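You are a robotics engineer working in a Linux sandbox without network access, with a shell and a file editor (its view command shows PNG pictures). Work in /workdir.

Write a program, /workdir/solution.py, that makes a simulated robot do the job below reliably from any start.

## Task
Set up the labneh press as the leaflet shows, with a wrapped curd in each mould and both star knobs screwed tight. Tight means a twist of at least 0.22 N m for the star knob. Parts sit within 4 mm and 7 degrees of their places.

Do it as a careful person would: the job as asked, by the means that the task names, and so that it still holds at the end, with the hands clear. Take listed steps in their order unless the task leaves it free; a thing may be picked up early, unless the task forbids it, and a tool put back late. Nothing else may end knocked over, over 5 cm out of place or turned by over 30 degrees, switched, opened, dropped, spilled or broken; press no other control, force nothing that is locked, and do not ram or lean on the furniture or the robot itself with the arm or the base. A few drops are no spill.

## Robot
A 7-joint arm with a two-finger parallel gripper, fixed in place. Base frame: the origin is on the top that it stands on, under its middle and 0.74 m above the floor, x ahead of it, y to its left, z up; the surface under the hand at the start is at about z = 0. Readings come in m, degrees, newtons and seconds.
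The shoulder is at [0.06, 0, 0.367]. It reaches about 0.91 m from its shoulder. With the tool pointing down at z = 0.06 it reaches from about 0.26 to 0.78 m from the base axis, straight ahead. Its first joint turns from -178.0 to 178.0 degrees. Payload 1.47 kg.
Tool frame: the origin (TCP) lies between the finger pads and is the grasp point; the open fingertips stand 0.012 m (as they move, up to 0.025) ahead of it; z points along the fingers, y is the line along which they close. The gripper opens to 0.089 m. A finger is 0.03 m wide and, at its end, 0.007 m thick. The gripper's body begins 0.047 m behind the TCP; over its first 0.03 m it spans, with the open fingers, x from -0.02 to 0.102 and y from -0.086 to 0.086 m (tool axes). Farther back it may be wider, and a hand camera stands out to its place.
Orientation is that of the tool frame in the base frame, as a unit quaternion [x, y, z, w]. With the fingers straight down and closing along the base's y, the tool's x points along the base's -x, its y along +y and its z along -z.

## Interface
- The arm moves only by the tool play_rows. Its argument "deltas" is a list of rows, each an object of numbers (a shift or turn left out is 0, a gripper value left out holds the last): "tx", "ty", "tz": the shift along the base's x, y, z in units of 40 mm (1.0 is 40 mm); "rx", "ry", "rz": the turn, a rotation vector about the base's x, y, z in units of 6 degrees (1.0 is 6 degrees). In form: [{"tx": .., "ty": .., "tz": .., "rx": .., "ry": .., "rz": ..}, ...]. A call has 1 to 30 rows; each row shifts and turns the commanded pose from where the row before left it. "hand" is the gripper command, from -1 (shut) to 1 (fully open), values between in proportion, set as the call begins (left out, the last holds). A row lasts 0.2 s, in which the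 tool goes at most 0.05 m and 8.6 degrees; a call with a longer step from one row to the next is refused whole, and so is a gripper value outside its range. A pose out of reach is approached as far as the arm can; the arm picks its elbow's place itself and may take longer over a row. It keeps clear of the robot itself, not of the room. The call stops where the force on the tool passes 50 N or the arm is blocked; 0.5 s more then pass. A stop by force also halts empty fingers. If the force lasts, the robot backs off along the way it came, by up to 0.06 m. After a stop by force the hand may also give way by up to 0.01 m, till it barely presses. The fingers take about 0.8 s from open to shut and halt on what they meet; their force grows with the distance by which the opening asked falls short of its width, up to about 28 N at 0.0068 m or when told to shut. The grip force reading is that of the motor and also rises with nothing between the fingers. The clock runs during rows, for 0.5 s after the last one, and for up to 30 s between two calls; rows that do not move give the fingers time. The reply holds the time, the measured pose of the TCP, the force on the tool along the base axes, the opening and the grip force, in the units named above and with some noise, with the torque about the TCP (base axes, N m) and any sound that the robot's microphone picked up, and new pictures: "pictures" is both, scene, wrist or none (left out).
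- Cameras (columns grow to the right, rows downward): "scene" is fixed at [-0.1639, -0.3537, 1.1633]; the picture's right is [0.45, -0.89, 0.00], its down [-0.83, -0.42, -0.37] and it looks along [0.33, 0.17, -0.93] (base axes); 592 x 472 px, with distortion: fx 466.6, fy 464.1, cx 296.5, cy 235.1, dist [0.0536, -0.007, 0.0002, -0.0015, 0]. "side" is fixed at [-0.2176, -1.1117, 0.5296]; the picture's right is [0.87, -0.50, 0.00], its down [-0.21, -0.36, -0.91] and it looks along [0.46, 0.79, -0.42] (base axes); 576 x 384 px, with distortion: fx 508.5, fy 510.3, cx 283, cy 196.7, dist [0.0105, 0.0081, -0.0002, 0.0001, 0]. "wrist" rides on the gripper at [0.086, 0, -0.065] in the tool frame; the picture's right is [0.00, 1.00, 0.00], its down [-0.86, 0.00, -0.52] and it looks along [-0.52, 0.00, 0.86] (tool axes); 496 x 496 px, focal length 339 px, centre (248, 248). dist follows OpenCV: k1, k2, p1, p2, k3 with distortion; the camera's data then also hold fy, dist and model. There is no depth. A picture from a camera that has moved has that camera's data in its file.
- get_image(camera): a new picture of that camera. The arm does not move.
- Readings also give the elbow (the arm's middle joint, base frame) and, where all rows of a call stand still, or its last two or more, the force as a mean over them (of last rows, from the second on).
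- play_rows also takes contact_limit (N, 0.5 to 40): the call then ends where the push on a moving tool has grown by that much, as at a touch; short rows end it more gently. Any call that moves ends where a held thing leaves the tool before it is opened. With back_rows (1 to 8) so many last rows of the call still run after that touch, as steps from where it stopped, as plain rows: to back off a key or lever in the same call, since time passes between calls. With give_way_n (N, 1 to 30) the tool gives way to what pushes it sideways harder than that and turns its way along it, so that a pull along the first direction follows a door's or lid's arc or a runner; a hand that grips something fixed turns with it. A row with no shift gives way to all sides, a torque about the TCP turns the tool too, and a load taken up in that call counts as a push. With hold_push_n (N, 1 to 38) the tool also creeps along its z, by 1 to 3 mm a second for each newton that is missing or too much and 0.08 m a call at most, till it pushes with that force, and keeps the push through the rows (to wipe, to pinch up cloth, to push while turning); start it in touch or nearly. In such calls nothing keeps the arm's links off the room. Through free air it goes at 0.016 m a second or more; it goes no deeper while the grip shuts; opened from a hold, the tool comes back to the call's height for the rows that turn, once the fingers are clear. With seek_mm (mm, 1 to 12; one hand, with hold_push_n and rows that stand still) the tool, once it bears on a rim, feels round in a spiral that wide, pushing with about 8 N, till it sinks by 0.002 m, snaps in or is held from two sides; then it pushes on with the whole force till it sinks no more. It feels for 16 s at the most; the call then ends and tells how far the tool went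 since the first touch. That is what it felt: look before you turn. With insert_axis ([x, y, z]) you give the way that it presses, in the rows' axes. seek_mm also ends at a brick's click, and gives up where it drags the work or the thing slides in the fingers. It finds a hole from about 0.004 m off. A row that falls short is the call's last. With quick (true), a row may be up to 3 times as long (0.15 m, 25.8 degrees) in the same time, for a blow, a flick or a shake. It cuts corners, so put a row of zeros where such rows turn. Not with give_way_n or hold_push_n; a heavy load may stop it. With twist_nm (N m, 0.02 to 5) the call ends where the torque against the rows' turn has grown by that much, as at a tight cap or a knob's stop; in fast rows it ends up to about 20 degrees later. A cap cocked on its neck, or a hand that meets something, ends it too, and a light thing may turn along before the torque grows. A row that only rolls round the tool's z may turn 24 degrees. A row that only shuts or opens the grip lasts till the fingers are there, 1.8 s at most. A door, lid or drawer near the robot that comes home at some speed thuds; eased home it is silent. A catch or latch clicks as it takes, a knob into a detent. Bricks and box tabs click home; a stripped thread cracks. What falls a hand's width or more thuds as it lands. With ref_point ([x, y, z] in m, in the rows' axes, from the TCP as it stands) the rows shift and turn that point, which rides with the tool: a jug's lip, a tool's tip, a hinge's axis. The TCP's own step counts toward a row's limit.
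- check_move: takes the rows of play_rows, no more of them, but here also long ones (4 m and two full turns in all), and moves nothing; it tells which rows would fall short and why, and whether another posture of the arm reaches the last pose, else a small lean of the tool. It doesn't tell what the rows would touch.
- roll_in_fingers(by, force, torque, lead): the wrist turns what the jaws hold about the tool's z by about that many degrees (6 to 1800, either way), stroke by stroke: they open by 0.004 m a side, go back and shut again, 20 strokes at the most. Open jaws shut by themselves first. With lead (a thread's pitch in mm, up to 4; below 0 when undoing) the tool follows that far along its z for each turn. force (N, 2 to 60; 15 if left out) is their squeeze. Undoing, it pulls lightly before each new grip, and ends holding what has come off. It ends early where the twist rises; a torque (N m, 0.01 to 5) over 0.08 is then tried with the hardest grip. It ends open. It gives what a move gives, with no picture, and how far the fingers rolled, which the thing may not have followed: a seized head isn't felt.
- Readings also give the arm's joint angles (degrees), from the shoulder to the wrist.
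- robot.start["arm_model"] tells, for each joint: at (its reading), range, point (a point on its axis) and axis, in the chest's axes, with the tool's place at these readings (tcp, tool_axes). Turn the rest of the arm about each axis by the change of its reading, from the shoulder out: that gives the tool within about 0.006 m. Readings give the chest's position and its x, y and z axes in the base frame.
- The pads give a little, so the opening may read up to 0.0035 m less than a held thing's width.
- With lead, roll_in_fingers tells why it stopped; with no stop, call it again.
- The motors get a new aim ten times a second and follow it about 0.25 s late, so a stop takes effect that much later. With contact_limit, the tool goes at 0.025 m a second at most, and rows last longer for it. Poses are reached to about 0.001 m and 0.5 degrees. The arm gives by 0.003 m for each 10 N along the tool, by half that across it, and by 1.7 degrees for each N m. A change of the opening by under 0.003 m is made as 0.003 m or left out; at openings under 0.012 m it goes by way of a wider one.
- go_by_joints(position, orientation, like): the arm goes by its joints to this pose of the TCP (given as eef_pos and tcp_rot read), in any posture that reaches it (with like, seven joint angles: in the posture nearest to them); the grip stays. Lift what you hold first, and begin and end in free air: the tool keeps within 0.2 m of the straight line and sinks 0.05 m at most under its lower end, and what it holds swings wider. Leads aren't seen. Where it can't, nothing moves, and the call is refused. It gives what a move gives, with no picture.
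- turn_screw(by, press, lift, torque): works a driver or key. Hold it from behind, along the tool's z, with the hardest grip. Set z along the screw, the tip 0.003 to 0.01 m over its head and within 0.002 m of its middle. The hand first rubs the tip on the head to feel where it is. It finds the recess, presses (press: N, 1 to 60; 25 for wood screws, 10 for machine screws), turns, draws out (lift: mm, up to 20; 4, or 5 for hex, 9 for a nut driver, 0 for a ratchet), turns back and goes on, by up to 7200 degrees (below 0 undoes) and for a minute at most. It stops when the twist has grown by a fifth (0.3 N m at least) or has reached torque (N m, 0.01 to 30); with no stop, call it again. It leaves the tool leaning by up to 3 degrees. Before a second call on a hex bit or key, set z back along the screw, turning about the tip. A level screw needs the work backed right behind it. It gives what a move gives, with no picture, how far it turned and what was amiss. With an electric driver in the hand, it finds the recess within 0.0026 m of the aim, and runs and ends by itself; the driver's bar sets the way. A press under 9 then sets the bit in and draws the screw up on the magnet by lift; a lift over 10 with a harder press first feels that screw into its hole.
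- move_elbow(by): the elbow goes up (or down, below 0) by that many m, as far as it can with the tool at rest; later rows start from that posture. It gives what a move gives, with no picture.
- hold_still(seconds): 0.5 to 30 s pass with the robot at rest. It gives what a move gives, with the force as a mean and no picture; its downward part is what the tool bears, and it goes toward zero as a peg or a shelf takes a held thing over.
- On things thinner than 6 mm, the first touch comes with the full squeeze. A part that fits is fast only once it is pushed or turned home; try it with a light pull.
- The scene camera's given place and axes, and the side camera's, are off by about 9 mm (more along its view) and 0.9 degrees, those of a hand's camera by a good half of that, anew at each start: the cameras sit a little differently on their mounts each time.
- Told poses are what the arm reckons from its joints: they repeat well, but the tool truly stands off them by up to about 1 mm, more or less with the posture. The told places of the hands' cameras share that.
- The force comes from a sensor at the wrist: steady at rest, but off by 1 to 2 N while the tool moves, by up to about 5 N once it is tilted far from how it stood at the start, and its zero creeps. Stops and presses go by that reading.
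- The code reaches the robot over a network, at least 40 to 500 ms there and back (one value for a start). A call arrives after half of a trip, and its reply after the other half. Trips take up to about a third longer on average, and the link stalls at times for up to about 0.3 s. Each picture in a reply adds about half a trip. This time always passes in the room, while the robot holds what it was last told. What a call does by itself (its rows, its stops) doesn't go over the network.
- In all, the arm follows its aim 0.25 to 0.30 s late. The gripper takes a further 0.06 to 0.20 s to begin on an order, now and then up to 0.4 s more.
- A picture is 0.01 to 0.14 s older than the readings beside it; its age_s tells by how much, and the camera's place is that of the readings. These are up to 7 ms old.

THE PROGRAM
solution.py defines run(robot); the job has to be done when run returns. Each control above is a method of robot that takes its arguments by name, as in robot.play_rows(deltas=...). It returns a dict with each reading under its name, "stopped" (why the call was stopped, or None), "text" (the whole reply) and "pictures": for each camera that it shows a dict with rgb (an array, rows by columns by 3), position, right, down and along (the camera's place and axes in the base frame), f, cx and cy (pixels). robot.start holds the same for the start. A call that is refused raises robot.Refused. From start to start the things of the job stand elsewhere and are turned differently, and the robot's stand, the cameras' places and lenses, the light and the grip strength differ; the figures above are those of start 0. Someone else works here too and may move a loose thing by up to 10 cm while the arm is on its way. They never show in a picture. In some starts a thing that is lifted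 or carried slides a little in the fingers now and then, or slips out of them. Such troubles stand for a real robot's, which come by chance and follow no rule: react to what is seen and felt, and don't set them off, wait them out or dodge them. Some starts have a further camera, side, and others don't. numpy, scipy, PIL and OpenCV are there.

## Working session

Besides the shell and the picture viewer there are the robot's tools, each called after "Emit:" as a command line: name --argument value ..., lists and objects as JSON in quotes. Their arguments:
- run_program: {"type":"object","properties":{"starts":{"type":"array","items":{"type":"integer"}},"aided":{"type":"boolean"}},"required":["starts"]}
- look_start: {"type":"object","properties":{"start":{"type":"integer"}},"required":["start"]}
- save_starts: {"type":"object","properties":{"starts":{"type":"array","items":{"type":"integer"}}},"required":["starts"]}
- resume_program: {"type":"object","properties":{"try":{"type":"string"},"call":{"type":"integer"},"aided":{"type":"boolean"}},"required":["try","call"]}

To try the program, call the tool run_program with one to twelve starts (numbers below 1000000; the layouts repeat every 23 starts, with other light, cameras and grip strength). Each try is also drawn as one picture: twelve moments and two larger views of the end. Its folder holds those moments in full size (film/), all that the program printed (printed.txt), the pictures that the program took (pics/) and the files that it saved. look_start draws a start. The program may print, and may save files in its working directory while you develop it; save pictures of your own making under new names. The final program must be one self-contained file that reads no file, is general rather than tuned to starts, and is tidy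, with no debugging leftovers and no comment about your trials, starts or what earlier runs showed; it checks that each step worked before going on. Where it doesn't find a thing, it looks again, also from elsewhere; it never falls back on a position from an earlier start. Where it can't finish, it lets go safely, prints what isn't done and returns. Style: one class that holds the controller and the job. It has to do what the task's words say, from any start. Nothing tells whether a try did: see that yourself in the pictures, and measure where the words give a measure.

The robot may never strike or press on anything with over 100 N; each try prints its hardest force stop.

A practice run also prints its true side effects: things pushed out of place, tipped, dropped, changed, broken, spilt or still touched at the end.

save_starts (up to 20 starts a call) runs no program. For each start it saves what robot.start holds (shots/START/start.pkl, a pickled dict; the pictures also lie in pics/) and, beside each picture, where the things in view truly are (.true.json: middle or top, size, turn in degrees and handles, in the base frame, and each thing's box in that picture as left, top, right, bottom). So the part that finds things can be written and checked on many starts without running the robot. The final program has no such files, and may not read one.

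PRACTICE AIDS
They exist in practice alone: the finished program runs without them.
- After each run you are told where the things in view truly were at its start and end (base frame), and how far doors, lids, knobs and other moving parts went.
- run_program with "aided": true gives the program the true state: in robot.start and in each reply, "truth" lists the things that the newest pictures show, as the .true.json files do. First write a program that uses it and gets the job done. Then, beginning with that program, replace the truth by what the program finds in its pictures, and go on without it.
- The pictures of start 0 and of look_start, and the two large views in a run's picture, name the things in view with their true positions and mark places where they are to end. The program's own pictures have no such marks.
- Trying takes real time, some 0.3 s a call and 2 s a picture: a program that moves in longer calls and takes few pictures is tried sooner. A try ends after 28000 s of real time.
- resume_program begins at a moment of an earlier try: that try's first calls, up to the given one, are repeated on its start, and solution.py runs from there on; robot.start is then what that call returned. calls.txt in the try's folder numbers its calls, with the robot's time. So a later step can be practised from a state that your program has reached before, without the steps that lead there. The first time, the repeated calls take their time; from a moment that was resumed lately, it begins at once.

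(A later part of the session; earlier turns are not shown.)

```bash
cd /workdir && sed -n 330,642p p4_job.py
```

```text
                    options.append(SimpleNamespace(cost=self.strain(tool) - 100 * min(room, 0.03), goal=goal,
                                                   pose=shifted(tool, (0, 0, rise + 0.02)),
                                                   further=[shifted(tool, (0, 0, -0.012))]))
        return self.best(options, 10)

    def carry(self, options):
        """Brings the held part over one of these places and returns its pose there."""
        return self.travel_to_one(options, f"the place for the {self.held.kind}").goal

    def free_spots(self, radii):
        """The places on the table at these radii that have the most room for the held part, near ones first."""
        taken = np.concatenate([apply(thing.pose, thing.form.skin) for thing in self.things if thing is not self.held])

        def merit(spot):
            free = min(np.hypot(*(taken[:, :2] - spot[:2]).T).min(), self.inset(spot) - 0.04)
            return min(free - self.held.form.radius, 0.08) - 0.04 * np.linalg.norm(spot - self.tool[:3, 3])

        spots = [from_polar((radius, bearing, 0, 0, 0, 0))[:3, 3] for radius in radii for bearing in range(-100, 81, 6)]
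        return sorted(spots, key=merit, reverse=True)

    def free_places(self, turn):
        """Options for standing the held part on the table with the hand turned so from straight down."""
        thing, goals = self.held, []
        spots = self.free_spots((0.33, 0.36, 0.39))[:16] if turn[1] > 45 else self.free_spots(SPOT_RADII)[:6]
        for spot, yaw in product(spots, ALL_ROUND):
            tool = frame(turn=(0, 0, yaw)) @ DOWN @ frame(turn=turn)
            middle = apply(tool @ thing.in_hand, (0, 0, thing.form.height / 2))
            low = min(self.lowest(tool, self.gap, thing),
                      *(self.lowest(tool, gap) - 0.002 for gap in (self.gap, self.loose_gap())))
            goals.append(shifted(tool @ thing.in_hand, spot - (*middle[:2], low)))
        return self.places(goals, 0.02, thing)

    def set_down(self):
        """Stands the held part on a free piece of the table, as upright as the hand can."""
        thing = self.held
        with suppress(Trouble):
            self.check_hold(self.look())
        turn = self.righting(thing, thing.in_hand)[0]
        goal = self.carry(next(filter(None, (self.free_places(np.minimum(turn, most)) for most in (90, 55, 45))), []))
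        tool = goal @ np.linalg.inv(thing.in_hand)
        self.move(shifted(tool, (0, 0, 0 if turn[0] else -0.008)), 0.003, contact_limit=4)
        thing.pose, thing.unsure = goal, thing.troubles > 0 or tilt_of(goal) > 5
        self.let_go()
        self.move(shifted(self.tool, 0.06 * (np.eye(3)[2] - tool[2, 1] * tool[:3, 1])))

    def lower(self, tool, part):
        """Lowers the held part till it bears on something. Returns how far the tool is still above this pose."""
        free = self.reply["force"][2]
        self.move(shifted(tool, (0, 0, 0 if part.drop else -0.008)), 0.003, contact_limit=5)
        log("   contact", ((self.tool - tool)[:3, 3] * 1000).round(2))
        # A part that only scrapes ends that move too, so the rest is done in steps that are felt at rest.
        for z in np.arange((self.tool - tool)[2, 3] - 0.002, -0.002, -0.002):
            if (self.tool - tool)[2, 3] < part.play / 2 or self.reply["force"][2] - free > 3:
                break
            self.move(shifted(tool, (0, 0, z)))
        log("   stepped", ((self.tool - tool)[:3, 3] * 1000).round(2), round(self.reply["force"][2] - free, 1))
        if not self.gripping():
            raise Trouble(f"the {self.held.kind} has slipped from the fingers")
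        if (self.tool - tool)[2, 3] > part.play and not part.drop:
            self.play([{}] * 3, hold_push_n=6, seek_mm=4, insert_axis=[0, 0, -1])
            log("   seek", ((self.tool - tool)[:3, 3] * 1000).round(2))
        return (self.tool - tool)[2, 3]

    def check_host(self, host, view):
        """Measures the thing that the held part is to go on, from the posture that will put it there."""
        spread = (0.0008, 0.0008, 0.0005, 0, 0, 0.3 * bool(host.form.period))
        pose, support = self.fit(host, host.pose, [view], spread, others=self.neighbours(host, host.pose))
        self.note("host", host, pose, [view], support)
        log("   host change", ((pose - host.pose)[:3, 3] * 1000).round(2), round(support, 2))
        if support > 0.4:
            host.pose = pose
        return support > 0.3

    def seat(self, host, place):
        """Puts the held part at this place on its host."""
        thing, doubted = self.held, False
        part = PARTS[thing.kind]
        rise, yaws = part.rise - part.drop, (0, 180) if thing.form.period == 180 else ALL_ROUND
        for _ in range(5):
            goals = [host.pose @ frame(np.add(place, (0, 0, part.drop)), (0, 0, yaw)) for yaw in yaws]
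            on_host = np.linalg.inv(host.pose) @ self.carry(self.places(goals, rise))
            view = self.look()
            if self.check_hold(view):
                if thing.kind == "tray":
                    raise Trouble("the tray hangs from the fingertips")
                continue
            if self.check_host(host, view) or doubted:
                tool = host.pose @ on_host @ np.linalg.inv(thing.in_hand)
                self.aim(shifted(tool, (0, 0, rise + 0.004)))
                left = self.lower(tool, part)
                if left < part.play:
                    thing.pose, thing.placed = host.pose @ on_host @ frame((0, 0, -part.drop)), True
                    self.let_go()
                    self.move(shifted(self.tool, (0, 0, rise + 0.03)))
                    return
                self.move(shifted(self.tool, (0, 0, rise + 0.02 - left)), 0.005, contact_limit=12)
            if not doubted and not self.find_press():
                break
            doubted = True
        raise Trouble(f"the {thing.kind} does not go into its place")

    @staticmethod
    def sits(thing, goal):
        """Whether a part is in its place; a knob may be on its way down its rod."""
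        part, offset = PARTS[thing.kind], (thing.pose - goal) @ (0, 0, thing.form.height, 1)
        swerve = wrap(yaw_of(thing.pose) - yaw_of(goal), 180) * (thing.form.period == 180)
        return (np.hypot(*offset[:2]) < 0.005 and -0.013 < offset[2] < max(part.play, 0.0025) and abs(swerve) < 4
                and tilt_of(thing.pose) < part.slant)

    def check_place(self, thing, goal):
        """Looks whether a part that was let go sits in its place; the tray could ride on a pin."""
        view, believed = self.look(), thing.pose
        thing.pose, quality = self.measure(thing, [view], 0.004)
        self.note("placed", thing, thing.pose, [view], quality)
        log("   placed change", ((thing.pose - goal)[:3, 3] * 1000).round(2))
        if quality < 0.2 or not self.sits(thing, goal):
            thing.pose, views = believed, self.look_round(apply(goal, (0, 0, thing.form.height)), 0.22)
            thing.pose, quality = self.measure(thing, views, 0.004)
            self.note("placed2", thing, thing.pose, views, quality)
        if thing.kind == "tray":
            self.study(thing)
        if quality < 0.15 or not self.sits(thing, goal):
            raise Trouble(f"the {thing.kind} does not sit in its place")

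    @staticmethod
    def settle(thing, goal):
        """Takes a part as placed: level, and but for a knob, at its seat's height."""
        x, y, top = apply(thing.pose, (0, 0, thing.form.height))
        z = top - thing.form.height if thing.kind == "knob" else goal[2, 3]
        thing.pose, thing.placed = frame((x, y, z), (0, 0, yaw_of(thing.pose))), True

    # ------------------------------------------------------------------ the knobs

    def reach_knob(self, knob):
        """Brings the open hand over a knob, at the end of a stroke that has room.

        Returns the stroke's length and the spin at which it begins.
        """
        options = []
        self.set_gap(PARTS["knob"].width + PARTS["knob"].spare)
        for stroke, grasp in product((180, 120, 60), self.grasps("knob", 0)):
            tools = [knob.pose @ frame(turn=(0, 0, turn)) @ grasp for turn in range(0, stroke + 1, 30)]
            cost = max(map(self.strain, tools)) - stroke / 90
            if cost < np.inf and min(self.clearance(tool, self.gap, skip=knob) for tool in tools) > 0.003:
                options.append(SimpleNamespace(cost=cost, pose=shifted(tools[0], (0, 0, 0.03)), stroke=stroke,
                                               further=[shifted(tool, (0, 0, -0.015)) for tool in tools]))
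        option = self.travel_to_one(self.best(options, 18), "a knob", knob.cramped)
        return option.stroke, to_polar(option.further[-1])[3]

    def wind_back(self, knob, spin):
        """Rolls the open hand back to this spin, and measures the knob from both ends of that roll."""
        views, back = [self.look()], spin - to_polar(self.tool)[3]
        count, steps = int(abs(back) / 20) + 1, np.linspace(-0.005, 0.005, 11)
        self.play([self.row((0, 0, 0), -self.tool[:3, 2] * back / count)] * count + [{}] * 2)
        views.append(self.look())
        pose = self.sweep(knob, knob.pose, views, (steps, steps, steps, [0], [0], range(-30, 30, 10)))[0]
        pose, quality = self.rate(knob, pose, views, (0.002, 0.002, 0.002, 0, 0, 5), ())
        self.note("knob", knob, pose, views, quality)
        if quality < 0.25:
            raise Trouble("a knob is not on its rod")
        knob.pose = pose
        knob.seat = knob.seat or KNOB_Z + np.clip(pose[2, 3] - KNOB_ON_Z, -0.003, 0.003)

    def turn_knob(self, knob, degrees, short=-np.inf):
        """Screws a knob down by up to this much, but to this far short of its seat. Returns whether it came tight."""
        (stroke, spin), opening = self.reach_knob(knob), self.gap
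        for index in range(degrees // stroke):
            self.wind_back(knob, spin)
            left = (knob.pose[2, 3] - knob.seat - short) / PITCH * 360
            if left < stroke / 2:
                break
            tool = min((knob.pose @ grasp for grasp in self.grasps("knob", 0)),
                       key=lambda pose: np.linalg.norm(turn_between(self.tool, pose)))
            if index == 0 and self.move(tool, 0.005, contact_limit=6):
                raise Trouble("the fingers met something at a knob")
            self.aim(tool)
            try:
                reply = self.read(self.robot.roll_in_fingers(by=stroke, force=25, torque=TWIST, lead=PITCH * 1000))
            except self.robot.Refused as refusal:
                reply = {"stopped": f"refused: {refusal}"}
            self.set_gap(opening)
            rolled, stopped = reply.get("fingers rolled", 0), reply["stopped"] or ""
            drift = (self.tool - tool)[:2, 3]
            knob.pose = shifted(knob.pose, (*drift, -PITCH * rolled / 360)) @ frame(turn=(0, 0, -rolled))
            if "twist" in stopped:
                return True
            if stopped or rolled < 6 or np.hypot(*drift) > 0.003:
                knob.cramped += 1
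                break
        return False

    def run_down(self, knob):
        """Screws a knob down till it is just above its collar; further down it would tip the bar."""
        for _ in range(4):
            tight = self.turn_knob(knob, 3240, 0.0015)
            if knob.pose[2, 3] - knob.seat < (0.0045 if tight else 0.0021):
                return
        raise Failure("a knob does not go down its rod")

    def tighten(self, knobs):
        """Turns the knobs by turns till both are tight, and the first still is."""
        firm = 0
        for knob in islice(cycle(knobs), 20):
            try:
                firm = firm + 1 if self.turn_knob(knob, 360) else 0
            except Trouble as trouble:
                log("TROUBLE", trouble)
                firm = 0
                self.draw_clear()
                self.find_press()
            if firm == 3:
                return
        raise Failure("the knobs do not come tight")

    # ------------------------------------------------------------------ the job

    def fetch(self, thing):
        """Picks a part up; one that comes up leaning is stood upright and taken again."""
        for _ in range(6):
            if self.pick(thing):
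                return
            self.set_down()
        raise Trouble(f"the {thing.kind} does not stand upright")

    def recover(self, thing, goal):
        """Sets a part down if it is still held, and else finds it again. Returns the part."""
        thing.troubles += 1
        by_press = np.hypot(*(self.tool - self.base.pose)[:2, 3]) < 0.25
        self.play([{}] * 4)
        kept = self.held and self.gripping()
        if self.held and not kept:
            pose = self.tool @ thing.in_hand
            thing.pose = goal if np.hypot(*(pose - goal)[:2, 3]) < 0.01 else shifted(pose, (0, 0, -pose[2, 3]))
            self.let_go()
        self.draw_clear()
        if kept:
            self.set_down()
        if by_press:
            self.find_press()
        if kept:
            return thing
        self.things = [other for other in self.things if other is not thing]
        return self.search(thing.kind, thing)

    def choose(self, kind, goal):
        """The loose part to go on with: one that has fallen into its place or onto others, else the least trouble."""
        loose = [thing for thing in self.all_of(kind) if not thing.placed] or [self.search(kind)]
        return min(loose, key=lambda thing: (not self.sits(thing, goal), thing.troubles - 3 * (thing.pose[2, 3] > 0.02)))

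    def install(self, kind, host, place):
        """Fetches a part of this kind and seats it on its host, trying anew where that goes wrong."""
        def goal():
            return host.pose @ frame(place)

        thing = None
        for attempt in range(10):
            try:
                if thing:
                    self.recover(thing, goal()).troubles = attempt
                thing = self.choose(kind, goal())
                if not self.sits(thing, goal()):
                    self.fetch(thing)
                    self.seat(host, place)
                    self.check_place(thing, goal())
                self.settle(thing, goal())
                if kind == "knob":
                    self.run_down(thing)
                return thing
            except Trouble as trouble:
                log("TROUBLE", trouble)
                reason = trouble
        raise Failure(str(reason))

    def assemble(self):
        """The leaflet's steps, in their order."""
        self.survey()
        for thing in self.things:
            self.note("found", thing, q=thing.quality)
        tray = self.install("tray", self.base, (0, 0, SLAB_TOP))
        moulds = [self.install("mould", tray, (x, 0, FLOOR)) for x in (-SEAT_X, SEAT_X)]
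        for mould in moulds:
            self.install("curd", mould, (0, 0, FLOOR))
        for mould in moulds:
            self.install("plunger", mould, (0, 0, FLOOR + SHAPES["curd"].height))
        self.install("bar", self.base, (0, 0, BAR_Z))
        for x in (-ROD_X, ROD_X):
            self.install("collar", self.base, (x, 0, COLLAR_Z))
        self.tighten([self.install("knob", self.base, (x, 0, KNOB_ON_Z)) for x in (-ROD_X, ROD_X)][::-1])

    def withdraw(self):
        """Puts down what is still held and takes the hand clear."""
        with suppress(Trouble):
            if self.held and self.gripping():
                self.draw_clear()
                self.set_down()
        with suppress(Trouble):
            if self.held:
                self.move(shifted(self.tool, (0, 0, -self.tool[2, 3])), 0.004, contact_limit=4)
                self.let_go()
            self.draw_clear()
            self.move(shifted(self.tool, (0, 0, 0.05)))

    def run(self):
        try:
            self.assemble()
        except (Trouble, Failure) as failure:
            missing = [kind for kind in PARTS if sum(thing.placed for thing in self.all_of(kind)) < COUNTS[kind]]
            print(f"Stopped because {failure}. Not done:", ", ".join([*missing, "tightening the knobs"]))
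        self.withdraw()


def run(robot):
    LabnehPress(robot).run()
```

```bash
cd /workdir && cat p2_see.py
```

```text
    # ------------------------------------------------------------------ pictures

    def digest(self, picture, place, gap):
        """A wrist picture with the tool's pose, its edges and a colour class for each pixel."""
        tool = np.eye(4)
        axes = Rotation.from_matrix(np.c_[picture["right"], picture["down"], picture["along"]]).as_matrix()
        tool[:3, :3], tool[:3, 3] = axes @ CAMERA[:3, :3].T, place
        image = cv2.GaussianBlur(picture["rgb"].astype(np.float32), (0, 0), 0.7)
        gain = float(np.exp(np.clip(4.5 - self.usual_wood[2], 0, 0.8)))
        view = SimpleNamespace(tool=tool, gap=gap, image=image * gain, focal=picture["f"],
                               centre=np.array([picture["cx"], picture["cy"]]) - 0.5)
        logs = np.log(cv2.GaussianBlur(image, (0, 0), 0.7) + 4)
        view.tone = np.dstack([logs[..., 0] - logs[..., 1], logs[..., 1] - logs[..., 2], logs.mean(2)])
        across, down = (cv2.Sobel(view.image, cv2.CV_32F, dx, 1 - dx) / 8 for dx in (1, 0))
        tensor = np.dstack([(across * across).sum(2), (across * down).sum(2), (down * down).sum(2)])
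        view.tensor = cv2.GaussianBlur(tensor, (0, 0), 1.0)
        self.classify(view)
        return view

    def classify(self, view):
        """Gives each pixel a colour class, by how it differs from the table's wood in that view."""
        red, yellow, _ = np.moveaxis(view.tone - self.usual_wood, 2, 0)
        brown = (red > -0.13) & (red < 0.23) & (yellow > -0.2) & (yellow - red < 0.09)
        if brown.mean() > 0.04:
            self.wood_tone = np.median(view.tone[brown], axis=0)
        red, yellow, light = np.moveaxis(view.tone - self.wood_tone, 2, 0)
        classes = np.select([red - yellow > 0.2, (yellow - red > 0.11) & (yellow > 0), red > -0.14, light > 0.28],
                            [RED, TAN, WOOD, LIGHT], DARK).astype(np.uint8)
        fingers = [apply(view.tool, finger.corners) for finger in hand_model(round(view.gap * 1000)).fingers]
        view.aloft = self.hide(classes, view, fingers)
        view.aground = self.hide(view.aloft, view, [STAND[0].corners])

    def learn_wood(self, views):
        """Takes the wood's colour in the room's light from the table before the robot."""
        tones = []
        for view in views:
            table = np.zeros_like(view.aground)
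            self.paint(table, view, block((0.2, 0.5), (-0.4, 0.3), (0,)))
            tones.append(view.tone[(table > 0) & (view.aground != HIDDEN)])
        self.usual_wood = np.median(np.concatenate(tones), axis=0)
        for view in views:
            self.classify(view)

    def project(self, view, points):
        camera = view.tool @ self.mount
        local = (points - camera[:3, 3]) @ camera[:3, :3]
        return local[..., :2] / np.maximum(local[..., 2:], 0.01) * view.focal + view.centre

    def paint(self, mask, view, corners):
        """Marks the part of the picture that a convex body covers."""
        pixels = np.clip(self.project(view, corners), -5000, 5000).astype(np.int32)
        cv2.fillConvexPoly(mask, cv2.convexHull(pixels), 1)

    def hide(self, classes, view, bodies):
        """The colour classes without what these convex bodies cover."""
        hidden = np.zeros_like(classes)
        for corners in bodies:
            self.paint(hidden, view, corners)
        return np.where(cv2.dilate(hidden, np.ones((7, 7), np.uint8)) > 0, HIDDEN, classes).astype(np.uint8)

    @staticmethod
    def classes_for(view, z):
        """A view's colour classes for things at this height; low ones may lie behind the robot's stand."""
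        return view.aloft if z > 0.05 else view.aground

    def classes_at(self, view, points, z):
        pixels = np.clip(self.project(view, points), -9, 9999).astype(np.float32)
        return cv2.remap(self.classes_for(view, z), pixels[..., 0], pixels[..., 1], cv2.INTER_NEAREST,
                         borderValue=HIDDEN)

    # ------------------------------------------------------------------ outlines

    def outline(self, thing, pose, view, others=()):
        """Visible points of a thing's silhouette and rims, in its own frame, with their normals in the picture."""
        form = thing.form
        eye = (view.tool @ self.mount)[:3, 3]
        loops = [body.corners[cv2.convexHull(self.project(view, apply(pose, body.corners)).astype(np.float32),
                                             returnPoints=False)[:, 0]] for body in form.solids]
        level = (eye - pose[:3, 3]) @ pose[:3, 2]
        loops += [rim for rim in form.rims if (level > form.height if rim[0, 2] else level < 0)]
        points, normals, owners = [], [], []
        for index, loop in enumerate(loops):
            loop = np.r_[loop, loop[:1]]
            pixels = self.project(view, apply(pose, loop))
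            steps = np.diff(pixels, axis=0)
            run = np.r_[0, np.cumsum(np.linalg.norm(steps, axis=1) + 1e-9)]
            marks = np.linspace(0, run[-1], int(np.clip(run[-1] / 3, 12, 260)), endpoint=False) + 0.01
            legs = np.searchsorted(run, marks).clip(1, len(steps)) - 1
            points.append(np.stack([np.interp(marks, run, loop[:, k]) for k in range(3)], 1))
            normals.append(steps[legs, ::-1] * [1, -1] / np.diff(run)[legs, None])
            owners.append(np.full(len(marks), index))
        points, normals, owners = map(np.concatenate, (points, normals, owners))
        world = apply(pose, points)
        seen = self.classes_at(view, world[None], pose[2, 3])[0] != HIDDEN
        for index, body in enumerate(form.solids):
            seen &= (owners == index) | ~self.blocks(body, form.hollow, pose, world, eye)
        for other in others:
            for body in other.form.solids:
                seen &= ~self.blocks(body, other.form.hollow, other.pose, world, eye)
        return points[seen], normals[seen], seen.mean()

    @staticmethod
    def blocks(body, hollow, pose, points, eye):
        """Which of the points a convex body hides from the eye. A hollow one is open at the top."""
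        back = np.linalg.inv(pose)
        near = apply(back, points) @ body.faces[:, :3].T + body.faces[:, 3] + 0.0002
        far = apply(back, eye) @ body.faces[:, :3].T + body.faces[:, 3]
        crossing = near / np.where(abs(near - far) < 1e-9, 1e-9, near - far)
        enter = np.where(far < near, crossing, 0).max(1).clip(0)
        leave = np.where(far > near, crossing, 1)
        through_top = hollow & (enter == 0) & (body.faces[leave.argmin(1), 2] > 0.6)
        return (enter < leave.min(1).clip(max=1)) & ~through_top

    @staticmethod
    def nudged(pose, pivot, axes, step):
        """The pose shifted and turned about a pivot by a step given along these axes."""
        return frame(pivot + axes @ step[:3], axes @ step[3:]) @ shifted(pose, -pivot)

    def sweep(self, thing, pose, views, ranges, axes=np.eye(3), others=()):
        """Of the poses on a grid of steps round this one, the one that lies best on edges, and how well."""
        steps = np.array(list(product(*ranges)), float)
        pivot = apply(pose, (0, 0, thing.form.height / 2))
        turns = Rotation.from_rotvec(steps[:, 3:] @ axes.T, degrees=True).as_matrix()
        scores, count = np.zeros(len(steps)), 1
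        for view in views:
            points, normals, _ = self.outline(thing, pose, view, others)
            if len(points) < 10:
                continue
            every = len(points) // 150 + 1
            arms, (nx, ny) = apply(pose, points[::every]) - pivot, normals[::every].T
            moved = arms @ turns.transpose(0, 2, 1) + (pivot + steps[:, :3] @ axes.T)[:, None]
            pixels = np.clip(self.project(view, moved), -9, 9999).astype(np.float32)
            tensor = cv2.remap(view.tensor, pixels[..., 0], pixels[..., 1], cv2.INTER_LINEAR)
            strength = np.sqrt((tensor * np.c_[nx * nx, 2 * nx * ny, ny * ny]).sum(2).clip(0))
            scores += (strength / (strength + 10)).sum(1)
            count += len(arms)
        size = (abs(steps) / (abs(steps).max(0) + 1e-9)).max(1)
        best = np.argmax(scores * (1 - 0.04 * size) - 1e-6 * size)
        return self.nudged(pose, pivot, axes, steps[best]), scores[best] / count

    @staticmethod
    def find_edges(view, pixels, normals, reach):
        """How far along each normal the nearest clear edge lies, and whether there is one."""
        offsets = np.arange(-reach - 1, reach + 1.01, 0.5)
        lines = pixels[:, None] + offsets[:, None] * normals[:, None]
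        colours = np.dstack([map_coordinates(view.image[..., k], [lines[..., 1], lines[..., 0]], order=1,
                                             mode="nearest") for k in range(3)])
        slope = np.linalg.norm(colours[:, 2:] - colours[:, :-2], axis=2)
        before, at, after = slope[:, :-2], slope[:, 1:-1], slope[:, 2:]
        offsets = offsets[2:-2]
        merit = np.where((at >= before) & (at > after) & (at > 6), at / (1 + (offsets / reach) ** 2), 0)
        best = np.arange(len(pixels)), merit.argmax(1)
        bend = np.minimum(before[best] - 2 * at[best] + after[best], -1e-6)
        return offsets[best[1]] + 0.25 * (before[best] - after[best]) / bend, merit[best] > 0

    def fit(self, thing, pose, views, spread, axes=np.eye(3), others=(), reaches=(4, 3, 2, 2), calibrate=False):
        """Draws a thing's outline onto the edges. Returns the pose and the share of the outline that lies on one.

        spread says how far the pose may be off, along and about the axes. With calibrate, the
        camera's place on the hand is fitted as well.
        """
        spread = np.r_[spread, np.array([0.006] * 3 + [0.8] * 3) * calibrate] + 1e-8
        total, support = np.zeros(12), 0.0
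        for reach in reaches:
            pivot = apply(pose, (0, 0, thing.form.height / 2))
            slopes, errors, count = [], [], 0
            for view in views:
                points, normals, _ = self.outline(thing, pose, view, others)
                if len(points) < 10:
                    continue
                count += len(points)
                world, camera = apply(pose, points), view.tool @ self.mount
                offsets, found = self.find_edges(view, self.project(view, world), normals, reach)
                local = (world - camera[:3, 3]) @ camera[:3, :3]
                pull = np.c_[normals, -(normals * local[:, :2]).sum(1) / local[:, 2]] * view.focal / local[:, 2:]
                push = pull @ camera[:3, :3].T
                slopes.append(np.c_[push @ axes, np.radians(np.cross(world - pivot, push) @ axes),
                                    -pull, -np.radians(np.cross(local, pull))][found])
                errors.append(offsets[found])
            if sum(map(len, errors)) < 10:
                return pose, 0.0
            slopes, errors = np.concatenate(slopes) * spread, np.concatenate(errors)
            step = np.zeros(12)
            for scale in (reach, reach / 2, reach / 4, reach / 4):
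                weighted = slopes.T * 0.3 / (1 + ((errors - slopes @ step) / scale) ** 2)
                step = np.linalg.solve(weighted @ slopes + np.eye(12), weighted @ errors - total)
            support = np.sum(abs(errors - slopes @ step) < 1.0) / count
            total += step
            step = step * spread
            pose = self.nudged(pose, pivot, axes, step[:6])
            self.mount = self.mount @ frame(step[6:9], step[9:])
        return pose, support

    def colour_match(self, thing, pose, views, others=()):
        """The share of the thing's silhouette that has its colour, and how much of that colour lies round it."""
        form, inside, around = thing.form, [], []
        for view in views:
            classes = self.classes_for(view, pose[2, 3])
            mask, hidden = np.zeros_like(classes), (classes == HIDDEN).astype(np.uint8)
            for body in form.solids:
                self.paint(mask, view, apply(pose, body.corners))
            for other in others:
                if other.pose[2, 3] > pose[2, 3] + 0.001:
                    for body in other.form.solids:
                        self.paint(hidden, view, apply(other.pose, body.corners))
            band = cv2.dilate(mask, np.ones((11, 11), np.uint8)) - cv2.dilate(mask, np.ones((5, 5), np.uint8))
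            band = self.hide(band, view, [apply(other.pose, other.form.solids[0].corners)
                                          for other in (*others, *self.all_of("slate"))])
            for pixels, region in ((inside, mask), (around, band)):
                pixels.append(np.isin(classes[(region > 0) & (hidden == 0)], form.colours))
        return tuple(np.concatenate(pixels).sum() / (sum(map(len, pixels)) + 1) for pixels in (inside, around))

    # ------------------------------------------------------------------ finding things

    def top_map(self, views, z, cell, middle, span):
        """For each cell of a level grid, how many views see each colour class there."""
        ticks = np.arange(-span, span, cell)
        xs, ys = np.meshgrid(middle[0] + ticks, middle[1] + ticks)
        grid = np.dstack([xs, ys, np.full_like(xs, z)])
        votes = np.zeros((*xs.shape, 6), np.float32)
        for view in views:
            votes += np.eye(6, dtype=np.float32)[self.classes_at(view, grid, z)]
        votes[..., HIDDEN] = 0
        return grid, votes / np.maximum(votes.sum(2, keepdims=True), 1)

    def find_table(self, views):
        """The corners of the wooden top."""
        grid, votes = self.top_map(views, 0, 0.005, (0.3, 0), 0.95)
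        wood = cv2.morphologyEx((votes[..., WOOD] > 0.3).astype(np.uint8), cv2.MORPH_OPEN, np.ones((5, 5), np.uint8))
        _, labels, stats, _ = cv2.connectedComponentsWithStats(wood)
        points = grid[labels == 1 + stats[1:, cv2.CC_STAT_AREA].argmax()][:, :2].astype(np.float32)
        self.table = cv2.approxPolyDP(cv2.convexHull(points), 0.012, True)[:, 0]

    def inset(self, place):
        """How far a place lies within the table's edge and from the robot's foot."""
        within = cv2.pointPolygonTest(self.table, (float(place[0]), float(place[1])), True)
        return min(within, np.hypot(*place[:2]) - 0.12)

    def blobs(self, kind, views, middle, span):
        """Poses at which a patch of the kind's colour and size stands out from what lies round it."""
        form = SHAPES[kind]
        body = form.solids[0]
        cell = float(np.clip(form.radius / 14, 0.002, 0.008))
        z = 0 if kind == "leaflet" else body.corners[:, 2].mean()
        grid, votes = self.top_map(views, z, cell, middle, span)
        colour, known = votes[..., list(form.colours)].sum(2), votes.sum(2)
        half, rim = int(form.radius / cell) + 8, 9
        yaws = np.arange(0, 180, 6) if form.long else [0]
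        scores = []
        for yaw in yaws:
            inner = np.zeros((2 * half + 1,) * 2, np.float32)
            corners = apply(frame(turn=(0, 0, yaw)), body.corners)[:, :2] / cell + half
            cv2.fillConvexPoly(inner, cv2.convexHull(corners.round().astype(np.int32)), 1)
            outer = cv2.dilate(inner, cv2.getStructuringElement(cv2.MORPH_ELLIPSE, (rim + 4,) * 2))
            outer -= cv2.dilate(inner, np.ones((3, 3), np.uint8))
            shares = [cv2.filter2D(colour, -1, k) / np.maximum(cv2.filter2D(known, -1, k), 0.6 * k.sum())
                      for k in (inner, outer)]
            scores.append(shares[0] - shares[1])
        score, turn = np.max(scores, axis=0), np.argmax(scores, axis=0)
        peaks = np.argwhere((score > 0.25) & (score >= cv2.dilate(score, np.ones((half,) * 2, np.uint8))))
        peaks = sorted(map(tuple, peaks), key=lambda peak: -score[peak])
        margin = -0.03 if kind == "leaflet" else 0.005
        return [frame((*grid[peak][:2], 0), (0, 0, yaws[turn[peak]])) for peak in peaks
                if self.inset(grid[peak]) > margin][:8]

    def neighbours(self, thing, pose):
        """The things that may hide part of this one at this pose."""
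        if self.held:
            self.held.pose = self.tool @ self.held.in_hand
        return [other for other in self.things if other is not thing and other.kind not in ("leaflet", "slate")
                and distance(other.pose, pose) < 0.08 + other.form.radius + thing.form.radius]

    def measure(self, thing, views, slack=0.008):
        """Measures a thing that is near its believed pose. Returns the pose and a quality from 0 to 1."""
        form, pose, others = thing.form, thing.pose, self.neighbours(thing, thing.pose)
        views = [view for view in views if self.outline(thing, pose, view, others)[2] > 0.12]
        if not views:
            return pose, 0.0
        shifts = np.linspace(-slack, slack, 17)
        yaws = np.arange(-4, 4.1, 1) if form.long else [0]
        starts = [pose @ frame(turn=(0, 0, yaw)) for yaw in (range(-30, 30, 10) if form.period == 60 else [0])]
        pose = max((self.sweep(thing, start, views, (shifts, shifts, [0], [0], [0], yaws), others=others)
                    for start in starts), key=lambda swept: swept[1])[0]
        return self.rate(thing, pose, views, (0.005, 0.005, 0, 0, 0, 5 * bool(form.period)), others)

    def rate(self, thing, pose, views, spread, others, axes=np.eye(3)):
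        """The fitted pose, and a quality from how its outline and colour agree with the views."""
        pose, support = self.fit(thing, pose, views, spread, axes, others)
        inside, around = self.colour_match(thing, pose, views, others)
        on_wood = apply(pose, thing.form.corners)[:, 2].min() < 0.015 and thing.kind != "leaflet"
        return pose, support * inside * (1 - around * on_wood)

    @staticmethod
    def attitudes(thing, step):
        """The ways, about a step apart, in which a thing may be turned; a long one keeps its heading."""
        form, yaw, leans = thing.form, yaw_of(thing.pose), range(-28, 29, step // 2)
        if form.long:
            return [frame(turn=(0, 0, yaw)) @ frame(turn=(0, pitch, 0)) @ frame(turn=(roll, 0, 0))
                    for pitch, roll in product(leans, range(-90, 90, step) if form.reversible else leans)]
        return [frame(turn=(0, 0, heading)) @ frame(turn=(0, tilt, 0)) @ frame(turn=(0, 0, spin))
                for tilt in range(0, 91 if form.reversible else 181, step)
                for heading in np.linspace(0, 360, 2 + int(210 / step * abs(np.sin(np.radians(tilt))) ** 0.5))[1:]
                for spin in (range(0, 60, step) if form.period else [yaw - heading])]

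    def tumble(self, thing, middle, views, steps, turn_step, others=()):
        """For each attitude of a thing, the pose with its middle near this one that lies best on edges."""
        return [self.sweep(thing, frame(middle) @ attitude @ frame((0, 0, -thing.form.height / 2)), views,
                           (steps, steps, steps, [0], [0], [0]), others=others)
                for attitude in self.attitudes(thing, turn_step)]

    def likelihood(self, thing, pose, slack):
        """From 1 down to 0, as a thing at this pose would reach deeper than the slack into the table or another."""
        points = apply(pose, np.r_[thing.form.skin, [thing.form.solids[0].corners.mean(0)]])
        depths = [0, -points[:, 2].min()]
        for other in self.things:
            if other is not thing and not (other.form.hollow and other.form.radius > thing.form.radius):
                faces, local = other.form.solids[0].faces, apply(np.linalg.inv(other.pose), points)
                movable = other.kind in PARTS and other.kind != thing.kind and not other.placed
                depths.append(min(-(local @ faces[:, :3].T + faces[:, 3]).max(1).min(), slack if movable else 1))
        return 1 / (1 + (max(depths) / slack) ** 4)

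    def best_fit(self, thing, swept, views, count):
        """Fits so many of the swept poses. Returns the one that explains the most edges, and its quality."""
        spread, rated = (0.004, 0.004, 0.004, 10, 10, 10 * bool(thing.form.period)), []
        for pose, _ in sorted(swept, key=lambda result: -result[1] * self.likelihood(thing, result[0], 0.009))[:count]:
            others = self.neighbours(thing, pose)
            pose = self.fit(thing, pose, views, spread, pose[:3, :3], others, (6, 5, 4))[0]
            pose, quality = self.rate(thing, pose, views, spread, others, pose[:3, :3])
            quality *= self.likelihood(thing, pose, 0.0045)
            explained = sum(len(self.outline(thing, pose, view, others)[0]) for view in views)
            rated.append((quality * np.sqrt(explained), pose, quality))
        return max(rated, key=lambda result: result[0])[1:]

    def measure_askew(self, thing, views):
        """Measures a thing that may lie higher or lower than believed, in any attitude."""
        form, middle = thing.form, frame((0, 0, thing.form.height / 2))
        swept = self.tumble(thing, (thing.pose @ middle)[:3, 3], views, np.linspace(-0.012, 0.012, 9), 15,
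                            self.neighbours(thing, thing.pose))
        pose, quality = self.best_fit(thing, swept, views, 16)
        if form.reversible and tilt_of(pose) > 90:
            pose = self.reverse(pose, form)
        props = [other.kind for other in self.things if other is not thing and self.overlaps(thing, other, 0.003)]
        hinge = np.cross(pose[:3, 2], (0, 0, np.sign(pose[2, 2])))
        askew = min(tilt_of(pose), 180 - tilt_of(pose))
        if askew < (2 if form.long else 3.5 if props else 15):
            turn = askew * hinge / (np.linalg.norm(hinge) + 1e-12)
            pose = self.nudged(pose, (pose @ middle)[:3, 3], np.eye(3), np.r_[0, 0, 0, turn])
        low = apply(pose, form.corners)[:, 2].min()
        above = low - SHAPES["slate"].height * ("slate" in props and low > 0.004)
        return shifted(pose, (0, 0, -above * (above < (0.004 if props else 0.02)))), quality

    @staticmethod
    def reverse(pose, form):
        """The same place, with the thing's other end taken as its top."""
        return pose @ frame((0, 0, form.height)) @ DOWN

    def detect(self, kinds, views, middle=(0.3, 0), span=0.9, slack=0.008):
        """Things of these kinds that the views show standing on the table, the surest first."""
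        found = []
        for kind in kinds:
            for pose in self.blobs(kind, views, middle, span):
                if kind == "leaflet" and pose[:2, 1] @ pose[:2, 3] < 0:
                    pose = pose @ frame(turn=(0, 0, 180))
                thing = new_thing(kind, pose)
                if not self.taken(thing):
                    thing.pose, thing.quality = self.measure(thing, views, 0.024 if kind == "leaflet" else slack)
                    found.append(thing)
        return sorted(found, key=lambda thing: -thing.quality)

    def unexplained(self, view, colours):
        """The view with only those edges that border on these colours and belong to no known thing."""
        keep = cv2.dilate(np.isin(view.aloft, colours).astype(np.uint8), np.ones((5, 5), np.uint8))
        for thing in self.things:
            points = self.outline(thing, thing.pose, view, self.neighbours(thing, thing.pose))[0]
            for pixel in self.project(view, apply(thing.pose, points)).round().astype(int):
                cv2.circle(keep, pixel.tolist(), 2, 0, -1)
        return SimpleNamespace(**{**vars(view), "tensor": view.tensor * keep[..., None]})

    def detect_on(self, host, lost, views):
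        """What the views show of a lost thing on top of another, against which its colour may not stand out."""
        thing, tile = new_thing(lost.kind, lost.pose), 0.06
        edges, swept = [self.unexplained(view, thing.form.colours) for view in views], []
        low, high = host.form.solids[0].corners.min(0), host.form.solids[0].corners.max(0)
        xs, ys = (tile * (np.arange(count) - (count - 1) / 2) for count in np.ceil((high - low)[:2] / tile - 0.3))
        middles = apply(host.pose, block(xs, ys, np.arange(high[2] + tile / 2, host.form.height + 0.04, tile)[:2]))
        for middle, swerve in product(middles, (-7, 0, 7) if thing.form.long else (0,)):
            thing.pose = frame(turn=(0, 0, swerve)) @ lost.pose
            swept += self.tumble(thing, middle, edges, np.linspace(-tile / 2, tile / 2, 13), 22)
        thing.pose, thing.quality = self.best_fit(thing, swept, views, 40)
        return thing

    @staticmethod
    def overlaps(first, second, margin=0.0):
        """Whether either thing's middle lies over the other, or with a margin, whether they come that near."""
        def depth(over, under):
            footprint = cv2.convexHull(apply(under.pose, under.form.corners)[:, :2].astype(np.float32))
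            inside = cv2.pointPolygonTest(footprint, tuple(map(float, over.pose[:2, 3])), True)
            return inside + (margin and margin + min(over.form.radius, 0.03))
        return max(depth(first, second), depth(second, first)) > 0

    def taken(self, thing):
        """Whether a thing would stand where a known one does; all but dark things may lie on the slate."""
        pairs = [sorted((thing, other), key=lambda one: one.kind == "slate") for other in self.things]
        return any(self.overlaps(upper, lower) for upper, lower in pairs
                   if lower.kind != "slate" or DARK in upper.form.colours)

    def all_of(self, kind):
        return [thing for thing in self.things if thing.kind == kind]

    def take_stock(self, kinds, views, **where):
        """Adds what the views show of these kinds to the known things."""
        for thing in self.detect([kind for kind in kinds if len(self.all_of(kind)) < COUNTS[kind]], views, **where):
            if thing.quality > 0.2 and len(self.all_of(thing.kind)) < COUNTS[thing.kind] and not self.taken(thing):
                self.things.append(thing)
```

```bash
cd /workdir && cat dev.py devrun.py quick.py full.py opt.py stress.py build.sh ed.py grips.py lg.sh ev.sh; ls runs | tail -50
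```

```text
import pickle, time, traceback
np.set_printoptions(precision=4, suppress=True, linewidth=170)
T0 = time.time()
LOG = open('log.txt', 'w')
def log(*a):
    print(*a, file=LOG, flush=True)
class Spy:
    def __init__(s, robot):
        s.r = robot; s.n = 0; s.start = robot.start; s.Refused = robot.Refused
    def __getattr__(s, name):
        f = getattr(s.r, name)
        def g(**k):
            s.n += 1
            if time.time() - T0 > LIMIT: raise RuntimeError('time cap')
            r = f(**k)
            o = {a: b for a, b in k.items() if a != 'deltas'}
            if name == 'check_move':
                if 'would fall short' in r: log(f'  #{s.n} check', str(r['would fall short'])[:200])
            else:
                extra = {a[:12]: (b[:70] if isinstance(b, str) and name == 'play_rows' else b) for a, b in r.items() if a not in ('mean force', 'text', 'clock', 'eef_pos', 'tcp_rot', 'force', 'torque', 'finger_gap', 'grip_force', 'joint angles', 'elbow', 'chest position', 'chest axes', 'pictures', 'truth') and b}
                log(f"  #{s.n} t{r['clock']:.0f} {name[:4]}{len(k.get('deltas', []))}", o or '', r['eef_pos'], 'F', r['force'], 'g', r['finger_gap'], r['grip_force'], 'q', [round(x) for x in r['joint angles']], extra or '')
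            return r
        return g
class Dev(LabnehPress):
    nview = 0; truth = []
    def look(s):
        v = super().look(); s.nview += 1; v.n = s.nview
        p = dict(s.reply['pictures']['wrist']); p.update(tcp=s.tool[:3, 3], gap=s.gap, mount=s.mount, truth=s.reply.get('truth'), things=[(t.kind, t.pose) for t in s.things], held=(s.held.kind, s.held.in_hand) if s.held else None)
        pickle.dump(p, open(f'v{v.n:03d}.pkl', 'wb')); log('view', v.n)
        s.truth = s.reply.get('truth') or []
        return v
    def note(s, what, thing, pose=None, views=(), q=None):
        pose = thing.pose if pose is None else pose
        c = apply(pose, (0, 0, thing.form.height / 2)); e = ''
        T = s.truth['things'] if isinstance(s.truth, dict) else s.truth
        T = [o for o in T if thing.kind in o['name']]
        if T:
            o = min(T, key=lambda o: np.linalg.norm(c - o['centre'])); e = f"err {((c - o['centre']) * 1000).round(1)} true tilt {o['tilt']} yaw {o['yaw']}"
        log(what, thing.kind, pose[:3, 3], f'yaw {yaw_of(pose):.1f} tilt {tilt_of(pose):.1f}', '' if q is None else f'q {q:.2f}', e)
        for v in views[-1:]:
            im = np.ascontiguousarray(v.image.clip(0, 255).astype(np.uint8)[..., ::-1])
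            pts = s.outline(thing, pose, v)[0]
            for x, y in s.project(v, apply(pose, pts))[::2]:
                if 0 <= x < 495 and 0 <= y < 495: im[int(round(y)), int(round(x))] = (0, 255, 0)
            cv2.imwrite(f'o{v.n:03d}_{what}_{thing.kind}.jpg', im)
    def dump(s, name):
        pickle.dump({k: v for k, v in s.__dict__.items() if k not in ('robot', 'reply', 'truth')}, open(name, 'wb'))
    def install(s, *a):
        s.dump(f'state{s.robot.n:03d}.pkl'); log('==== install', a[0], 'state', s.robot.n)
        return super().install(*a)
    def recover(s, thing, goal):
        s.dump(f'state{s.robot.n:03d}_rec.pkl')
        r = s.robot.r.get_image(camera='scene'); s.robot.n += 1; cv2.imwrite(f'rec{s.robot.n:03d}.jpg', r['pictures']['scene']['rgb'][..., ::-1])
        T = r.get('truth') or []; T = T['things'] if isinstance(T, dict) else T
        log('   truth', [(o['centre'], o['tilt']) for o in T if thing.kind in o['name']], 'tool', s.tool[:3, 3])
        return super().recover(thing, goal)
    def quick(s): return QUICK and min(to_polar(s.base.pose @ frame((x, 0, 0)))[0] for x in (-.1, .1)) > .215
    def run_down(s, knob): s.turn_knob(knob, 360, 0) if s.quick() else super().run_down(knob)
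    def tighten(s, knobs): s.quick() or super().tighten(knobs)
def run(robot):
    job = Dev(Spy(robot))
    try:
        job.run()
    except Exception:
        log(traceback.format_exc()); print(traceback.format_exc()[-300:])
    log('END')
    job.dump('state.pkl')

QUICK = True; LIMIT = 1500

QUICK = False; LIMIT = 3900
LIMIT = 1300
def PLAN(s):
    x, y = s.base.pose[:2, 3]
    if abs(x - .445) < .01 or abs(x - .143) < .01:
        for n in range(3): s.juggle('knob', s.base, (.1, 0, KNOB_ON_Z), 2, (.1, .6), False)
    else:
        tray = s.juggle('tray', s.base, (0, 0, SLAB_TOP), 1, (.75, .95), True)
        for x in (-SEAT_X, SEAT_X): s.juggle('mould', tray, (x, 0, FLOOR), 2, (.75, .98), True)

class Dev(Dev):
    """Practice only: drops parts over and over on the way to the press."""
    armed = False
    def follow(s, poses, **o):
        if s.armed and s.held and not o and len(poses) > 4:
            lo, hi = s.armed; s.armed = False
            k = int(np.clip(s.rng.uniform(lo, hi) * len(poses), 1, len(poses) - 1))
            super().follow(poses[:k])
            log('FORCED DROP', s.held.kind, k, len(poses))
            s.read(s.robot.play_rows(deltas=s.rows(poses[k:k + 2]), hand=float(min(1, 2 * (s.gap + .012) / OPEN - 1))))
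            raise Trouble('forced drop')
        return super().follow(poses, **o)
    def juggle(s, kind, host, place, drops, where, seat):
        goal = host.pose @ frame(place); thing = None; fails = 0
        log('==== juggle', kind)
        while fails < 6:
            try:
                if thing: s.recover(thing, goal).troubles = fails + 1
                thing = s.choose(kind, goal)
                if s.sits(thing, goal): s.settle(thing, goal); log('==== fell into place'); return thing
                s.fetch(thing); log('==== held straight after', fails, 'fails t', s.reply['clock']); fails = 0
                if not drops:
                    if not seat: s.set_down(); thing.troubles = 5; return thing
                    s.seat(host, place); s.check_place(thing, goal); s.settle(thing, goal); return thing
                drops -= 1; s.armed = where
                s.carry(s.places([goal @ frame(turn=(0, 0, y)) for y in ((0, 180) if thing.form.period == 180 else ALL_ROUND)], PARTS[kind].rise - PARTS[kind].drop))
                s.armed = False; s.set_gap(s.gap + .012); raise Trouble('forced drop')
            except Trouble as t:
                s.armed = False; log('TROUBLE', t); fails += 'forced' not in str(t)
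        log('==== GAVE UP', kind)
    def assemble(s):
        s.survey(); s.rng = np.random.default_rng(int(abs(s.base.pose[:2, 3]).sum() * 1e7))
        PLAN(s)
#!/bin/bash
# usage: build.sh [extra files appended after the final program]; with none, the debug lines are stripped
cd /workdir
if [ $# -eq 0 ]; then python3 strip.py > solution.py; else cat p1_geo.py p2_see.py p3_move.py p4_job.py "$@" > solution.py; fi
python3 -m py_compile solution.py
def sub(f, a, b, n=1):
    s = open('/workdir/' + f).read()
    assert s.count(a) == n, (f, s.count(a), a[:60])
    open('/workdir/' + f, 'w').write(s.replace(a, b))
def between(f, a, b, new):
    s = open('/workdir/' + f).read()
    assert s.count(a) == 1, (f, s.count(a), a)
    i = s.index(a); k = s.index(b, i + 1) if b else len(s)
    open('/workdir/' + f, 'w').write(s[:i] + new + s[k:])
P1, P2, P3, P4 = 'p1_geo.py', 'p2_see.py', 'p3_move.py', 'p4_job.py'
import re,glob,sys
for f in sorted(glob.glob('runs/*/log.txt')):
    r=f.split('/')[1]
    if not (int(sys.argv[1])<=int(r[:3])<=int(sys.argv[2])): continue
    L=open(f).read().split('\n')
    for i,l in enumerate(L):
        if l.startswith('hover curd'):
            out=[];on=False
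            for m in L[i+1:i+26]:
                if m.startswith(('hover','TROUBLE','view')) and not m.startswith('view'): break
                g=re.search(r' g ([\d.]+) ([\d.]+) q',m)
                if not g: continue
                h=re.search(r"'hand': (-?[\d.]+)",m)
                if h:
                    if on and float(h.group(1))>.2: break
                    on=True
                if on: out.append((f"{(float(h.group(1))+1)*44.5:.0f}>" if h else '')+f"{float(g.group(1))*1000:.1f}/{g.group(2)}")
                if len(out)>8: break
            if out: print(r[:3]+'_'+r[9:],' '.join(out[1:]))
#!/bin/bash
# lg.sh run from to : compact log lines
sed -n "$2,$3p" runs/$1/log.txt | sed -E "s/'joints allow': \[[^]]*\],? ?//; s/, 'stopped in r': '[^']*'//; s/\{\} *$//; s/\{'position': .*'like': \[([^]]*)\].*\}( \[)/GO\2/; s/'pictures': 'wrist'/pic/; s/'contact_limit'/cl/; s/'hand': (-?[0-9]\.[0-9]{0,2})[0-9]*/hand \1/; s/([0-9]\.[0-9]{4})[0-9]+/\1/g; s/, / /g; s/ +/ /g; s/'force': 25 'torque': 0.34 'lead': 1.25//" | cut -c1-${4:-190}
#!/bin/bash
# ev.sh run [from] [to]: events only
grep -n 'TROUBLE\|FORCED\|   truth\|^study\|^candidate\|====\|^press\|placed2\|seek\|Error' runs/$1/log.txt | awk -F: -v a=${2:-0} -v b=${3:-99999} '$1>=a && $1<=b' | grep -v 'TROUBLE forced' | sed -E 's/ +/ /g; s/([0-9]\.[0-9]{3})[0-9]+/\1/g; s/, / /g; s/true tilt/T/; s/ yaw [-0-9.]+$//; s/ state [0-9]+//' | cut -c1-150
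024_start40
025_start25
025_start30
025_start32
025_start35
025_start38
025_start39
025_start43
025_start44
026_start35
026_start39
026_start45
026_start46
026_start50
026_start51
026_start57
026_start60
027_start35
027_start39
027_start44
027_start49
027_start54
027_start56
027_start59
027_start64
028_start56
028_start58
028_start61
028_start62
028_start63
028_start65
028_start66
028_start67
029_start65
030_start58
030_start63
030_start65
030_start66
031_start70
031_start77
031_start88
031_start89
032_start147
032_start153
032_start155
032_start158
032_start93
032_start94
032_start98
032_start99
```

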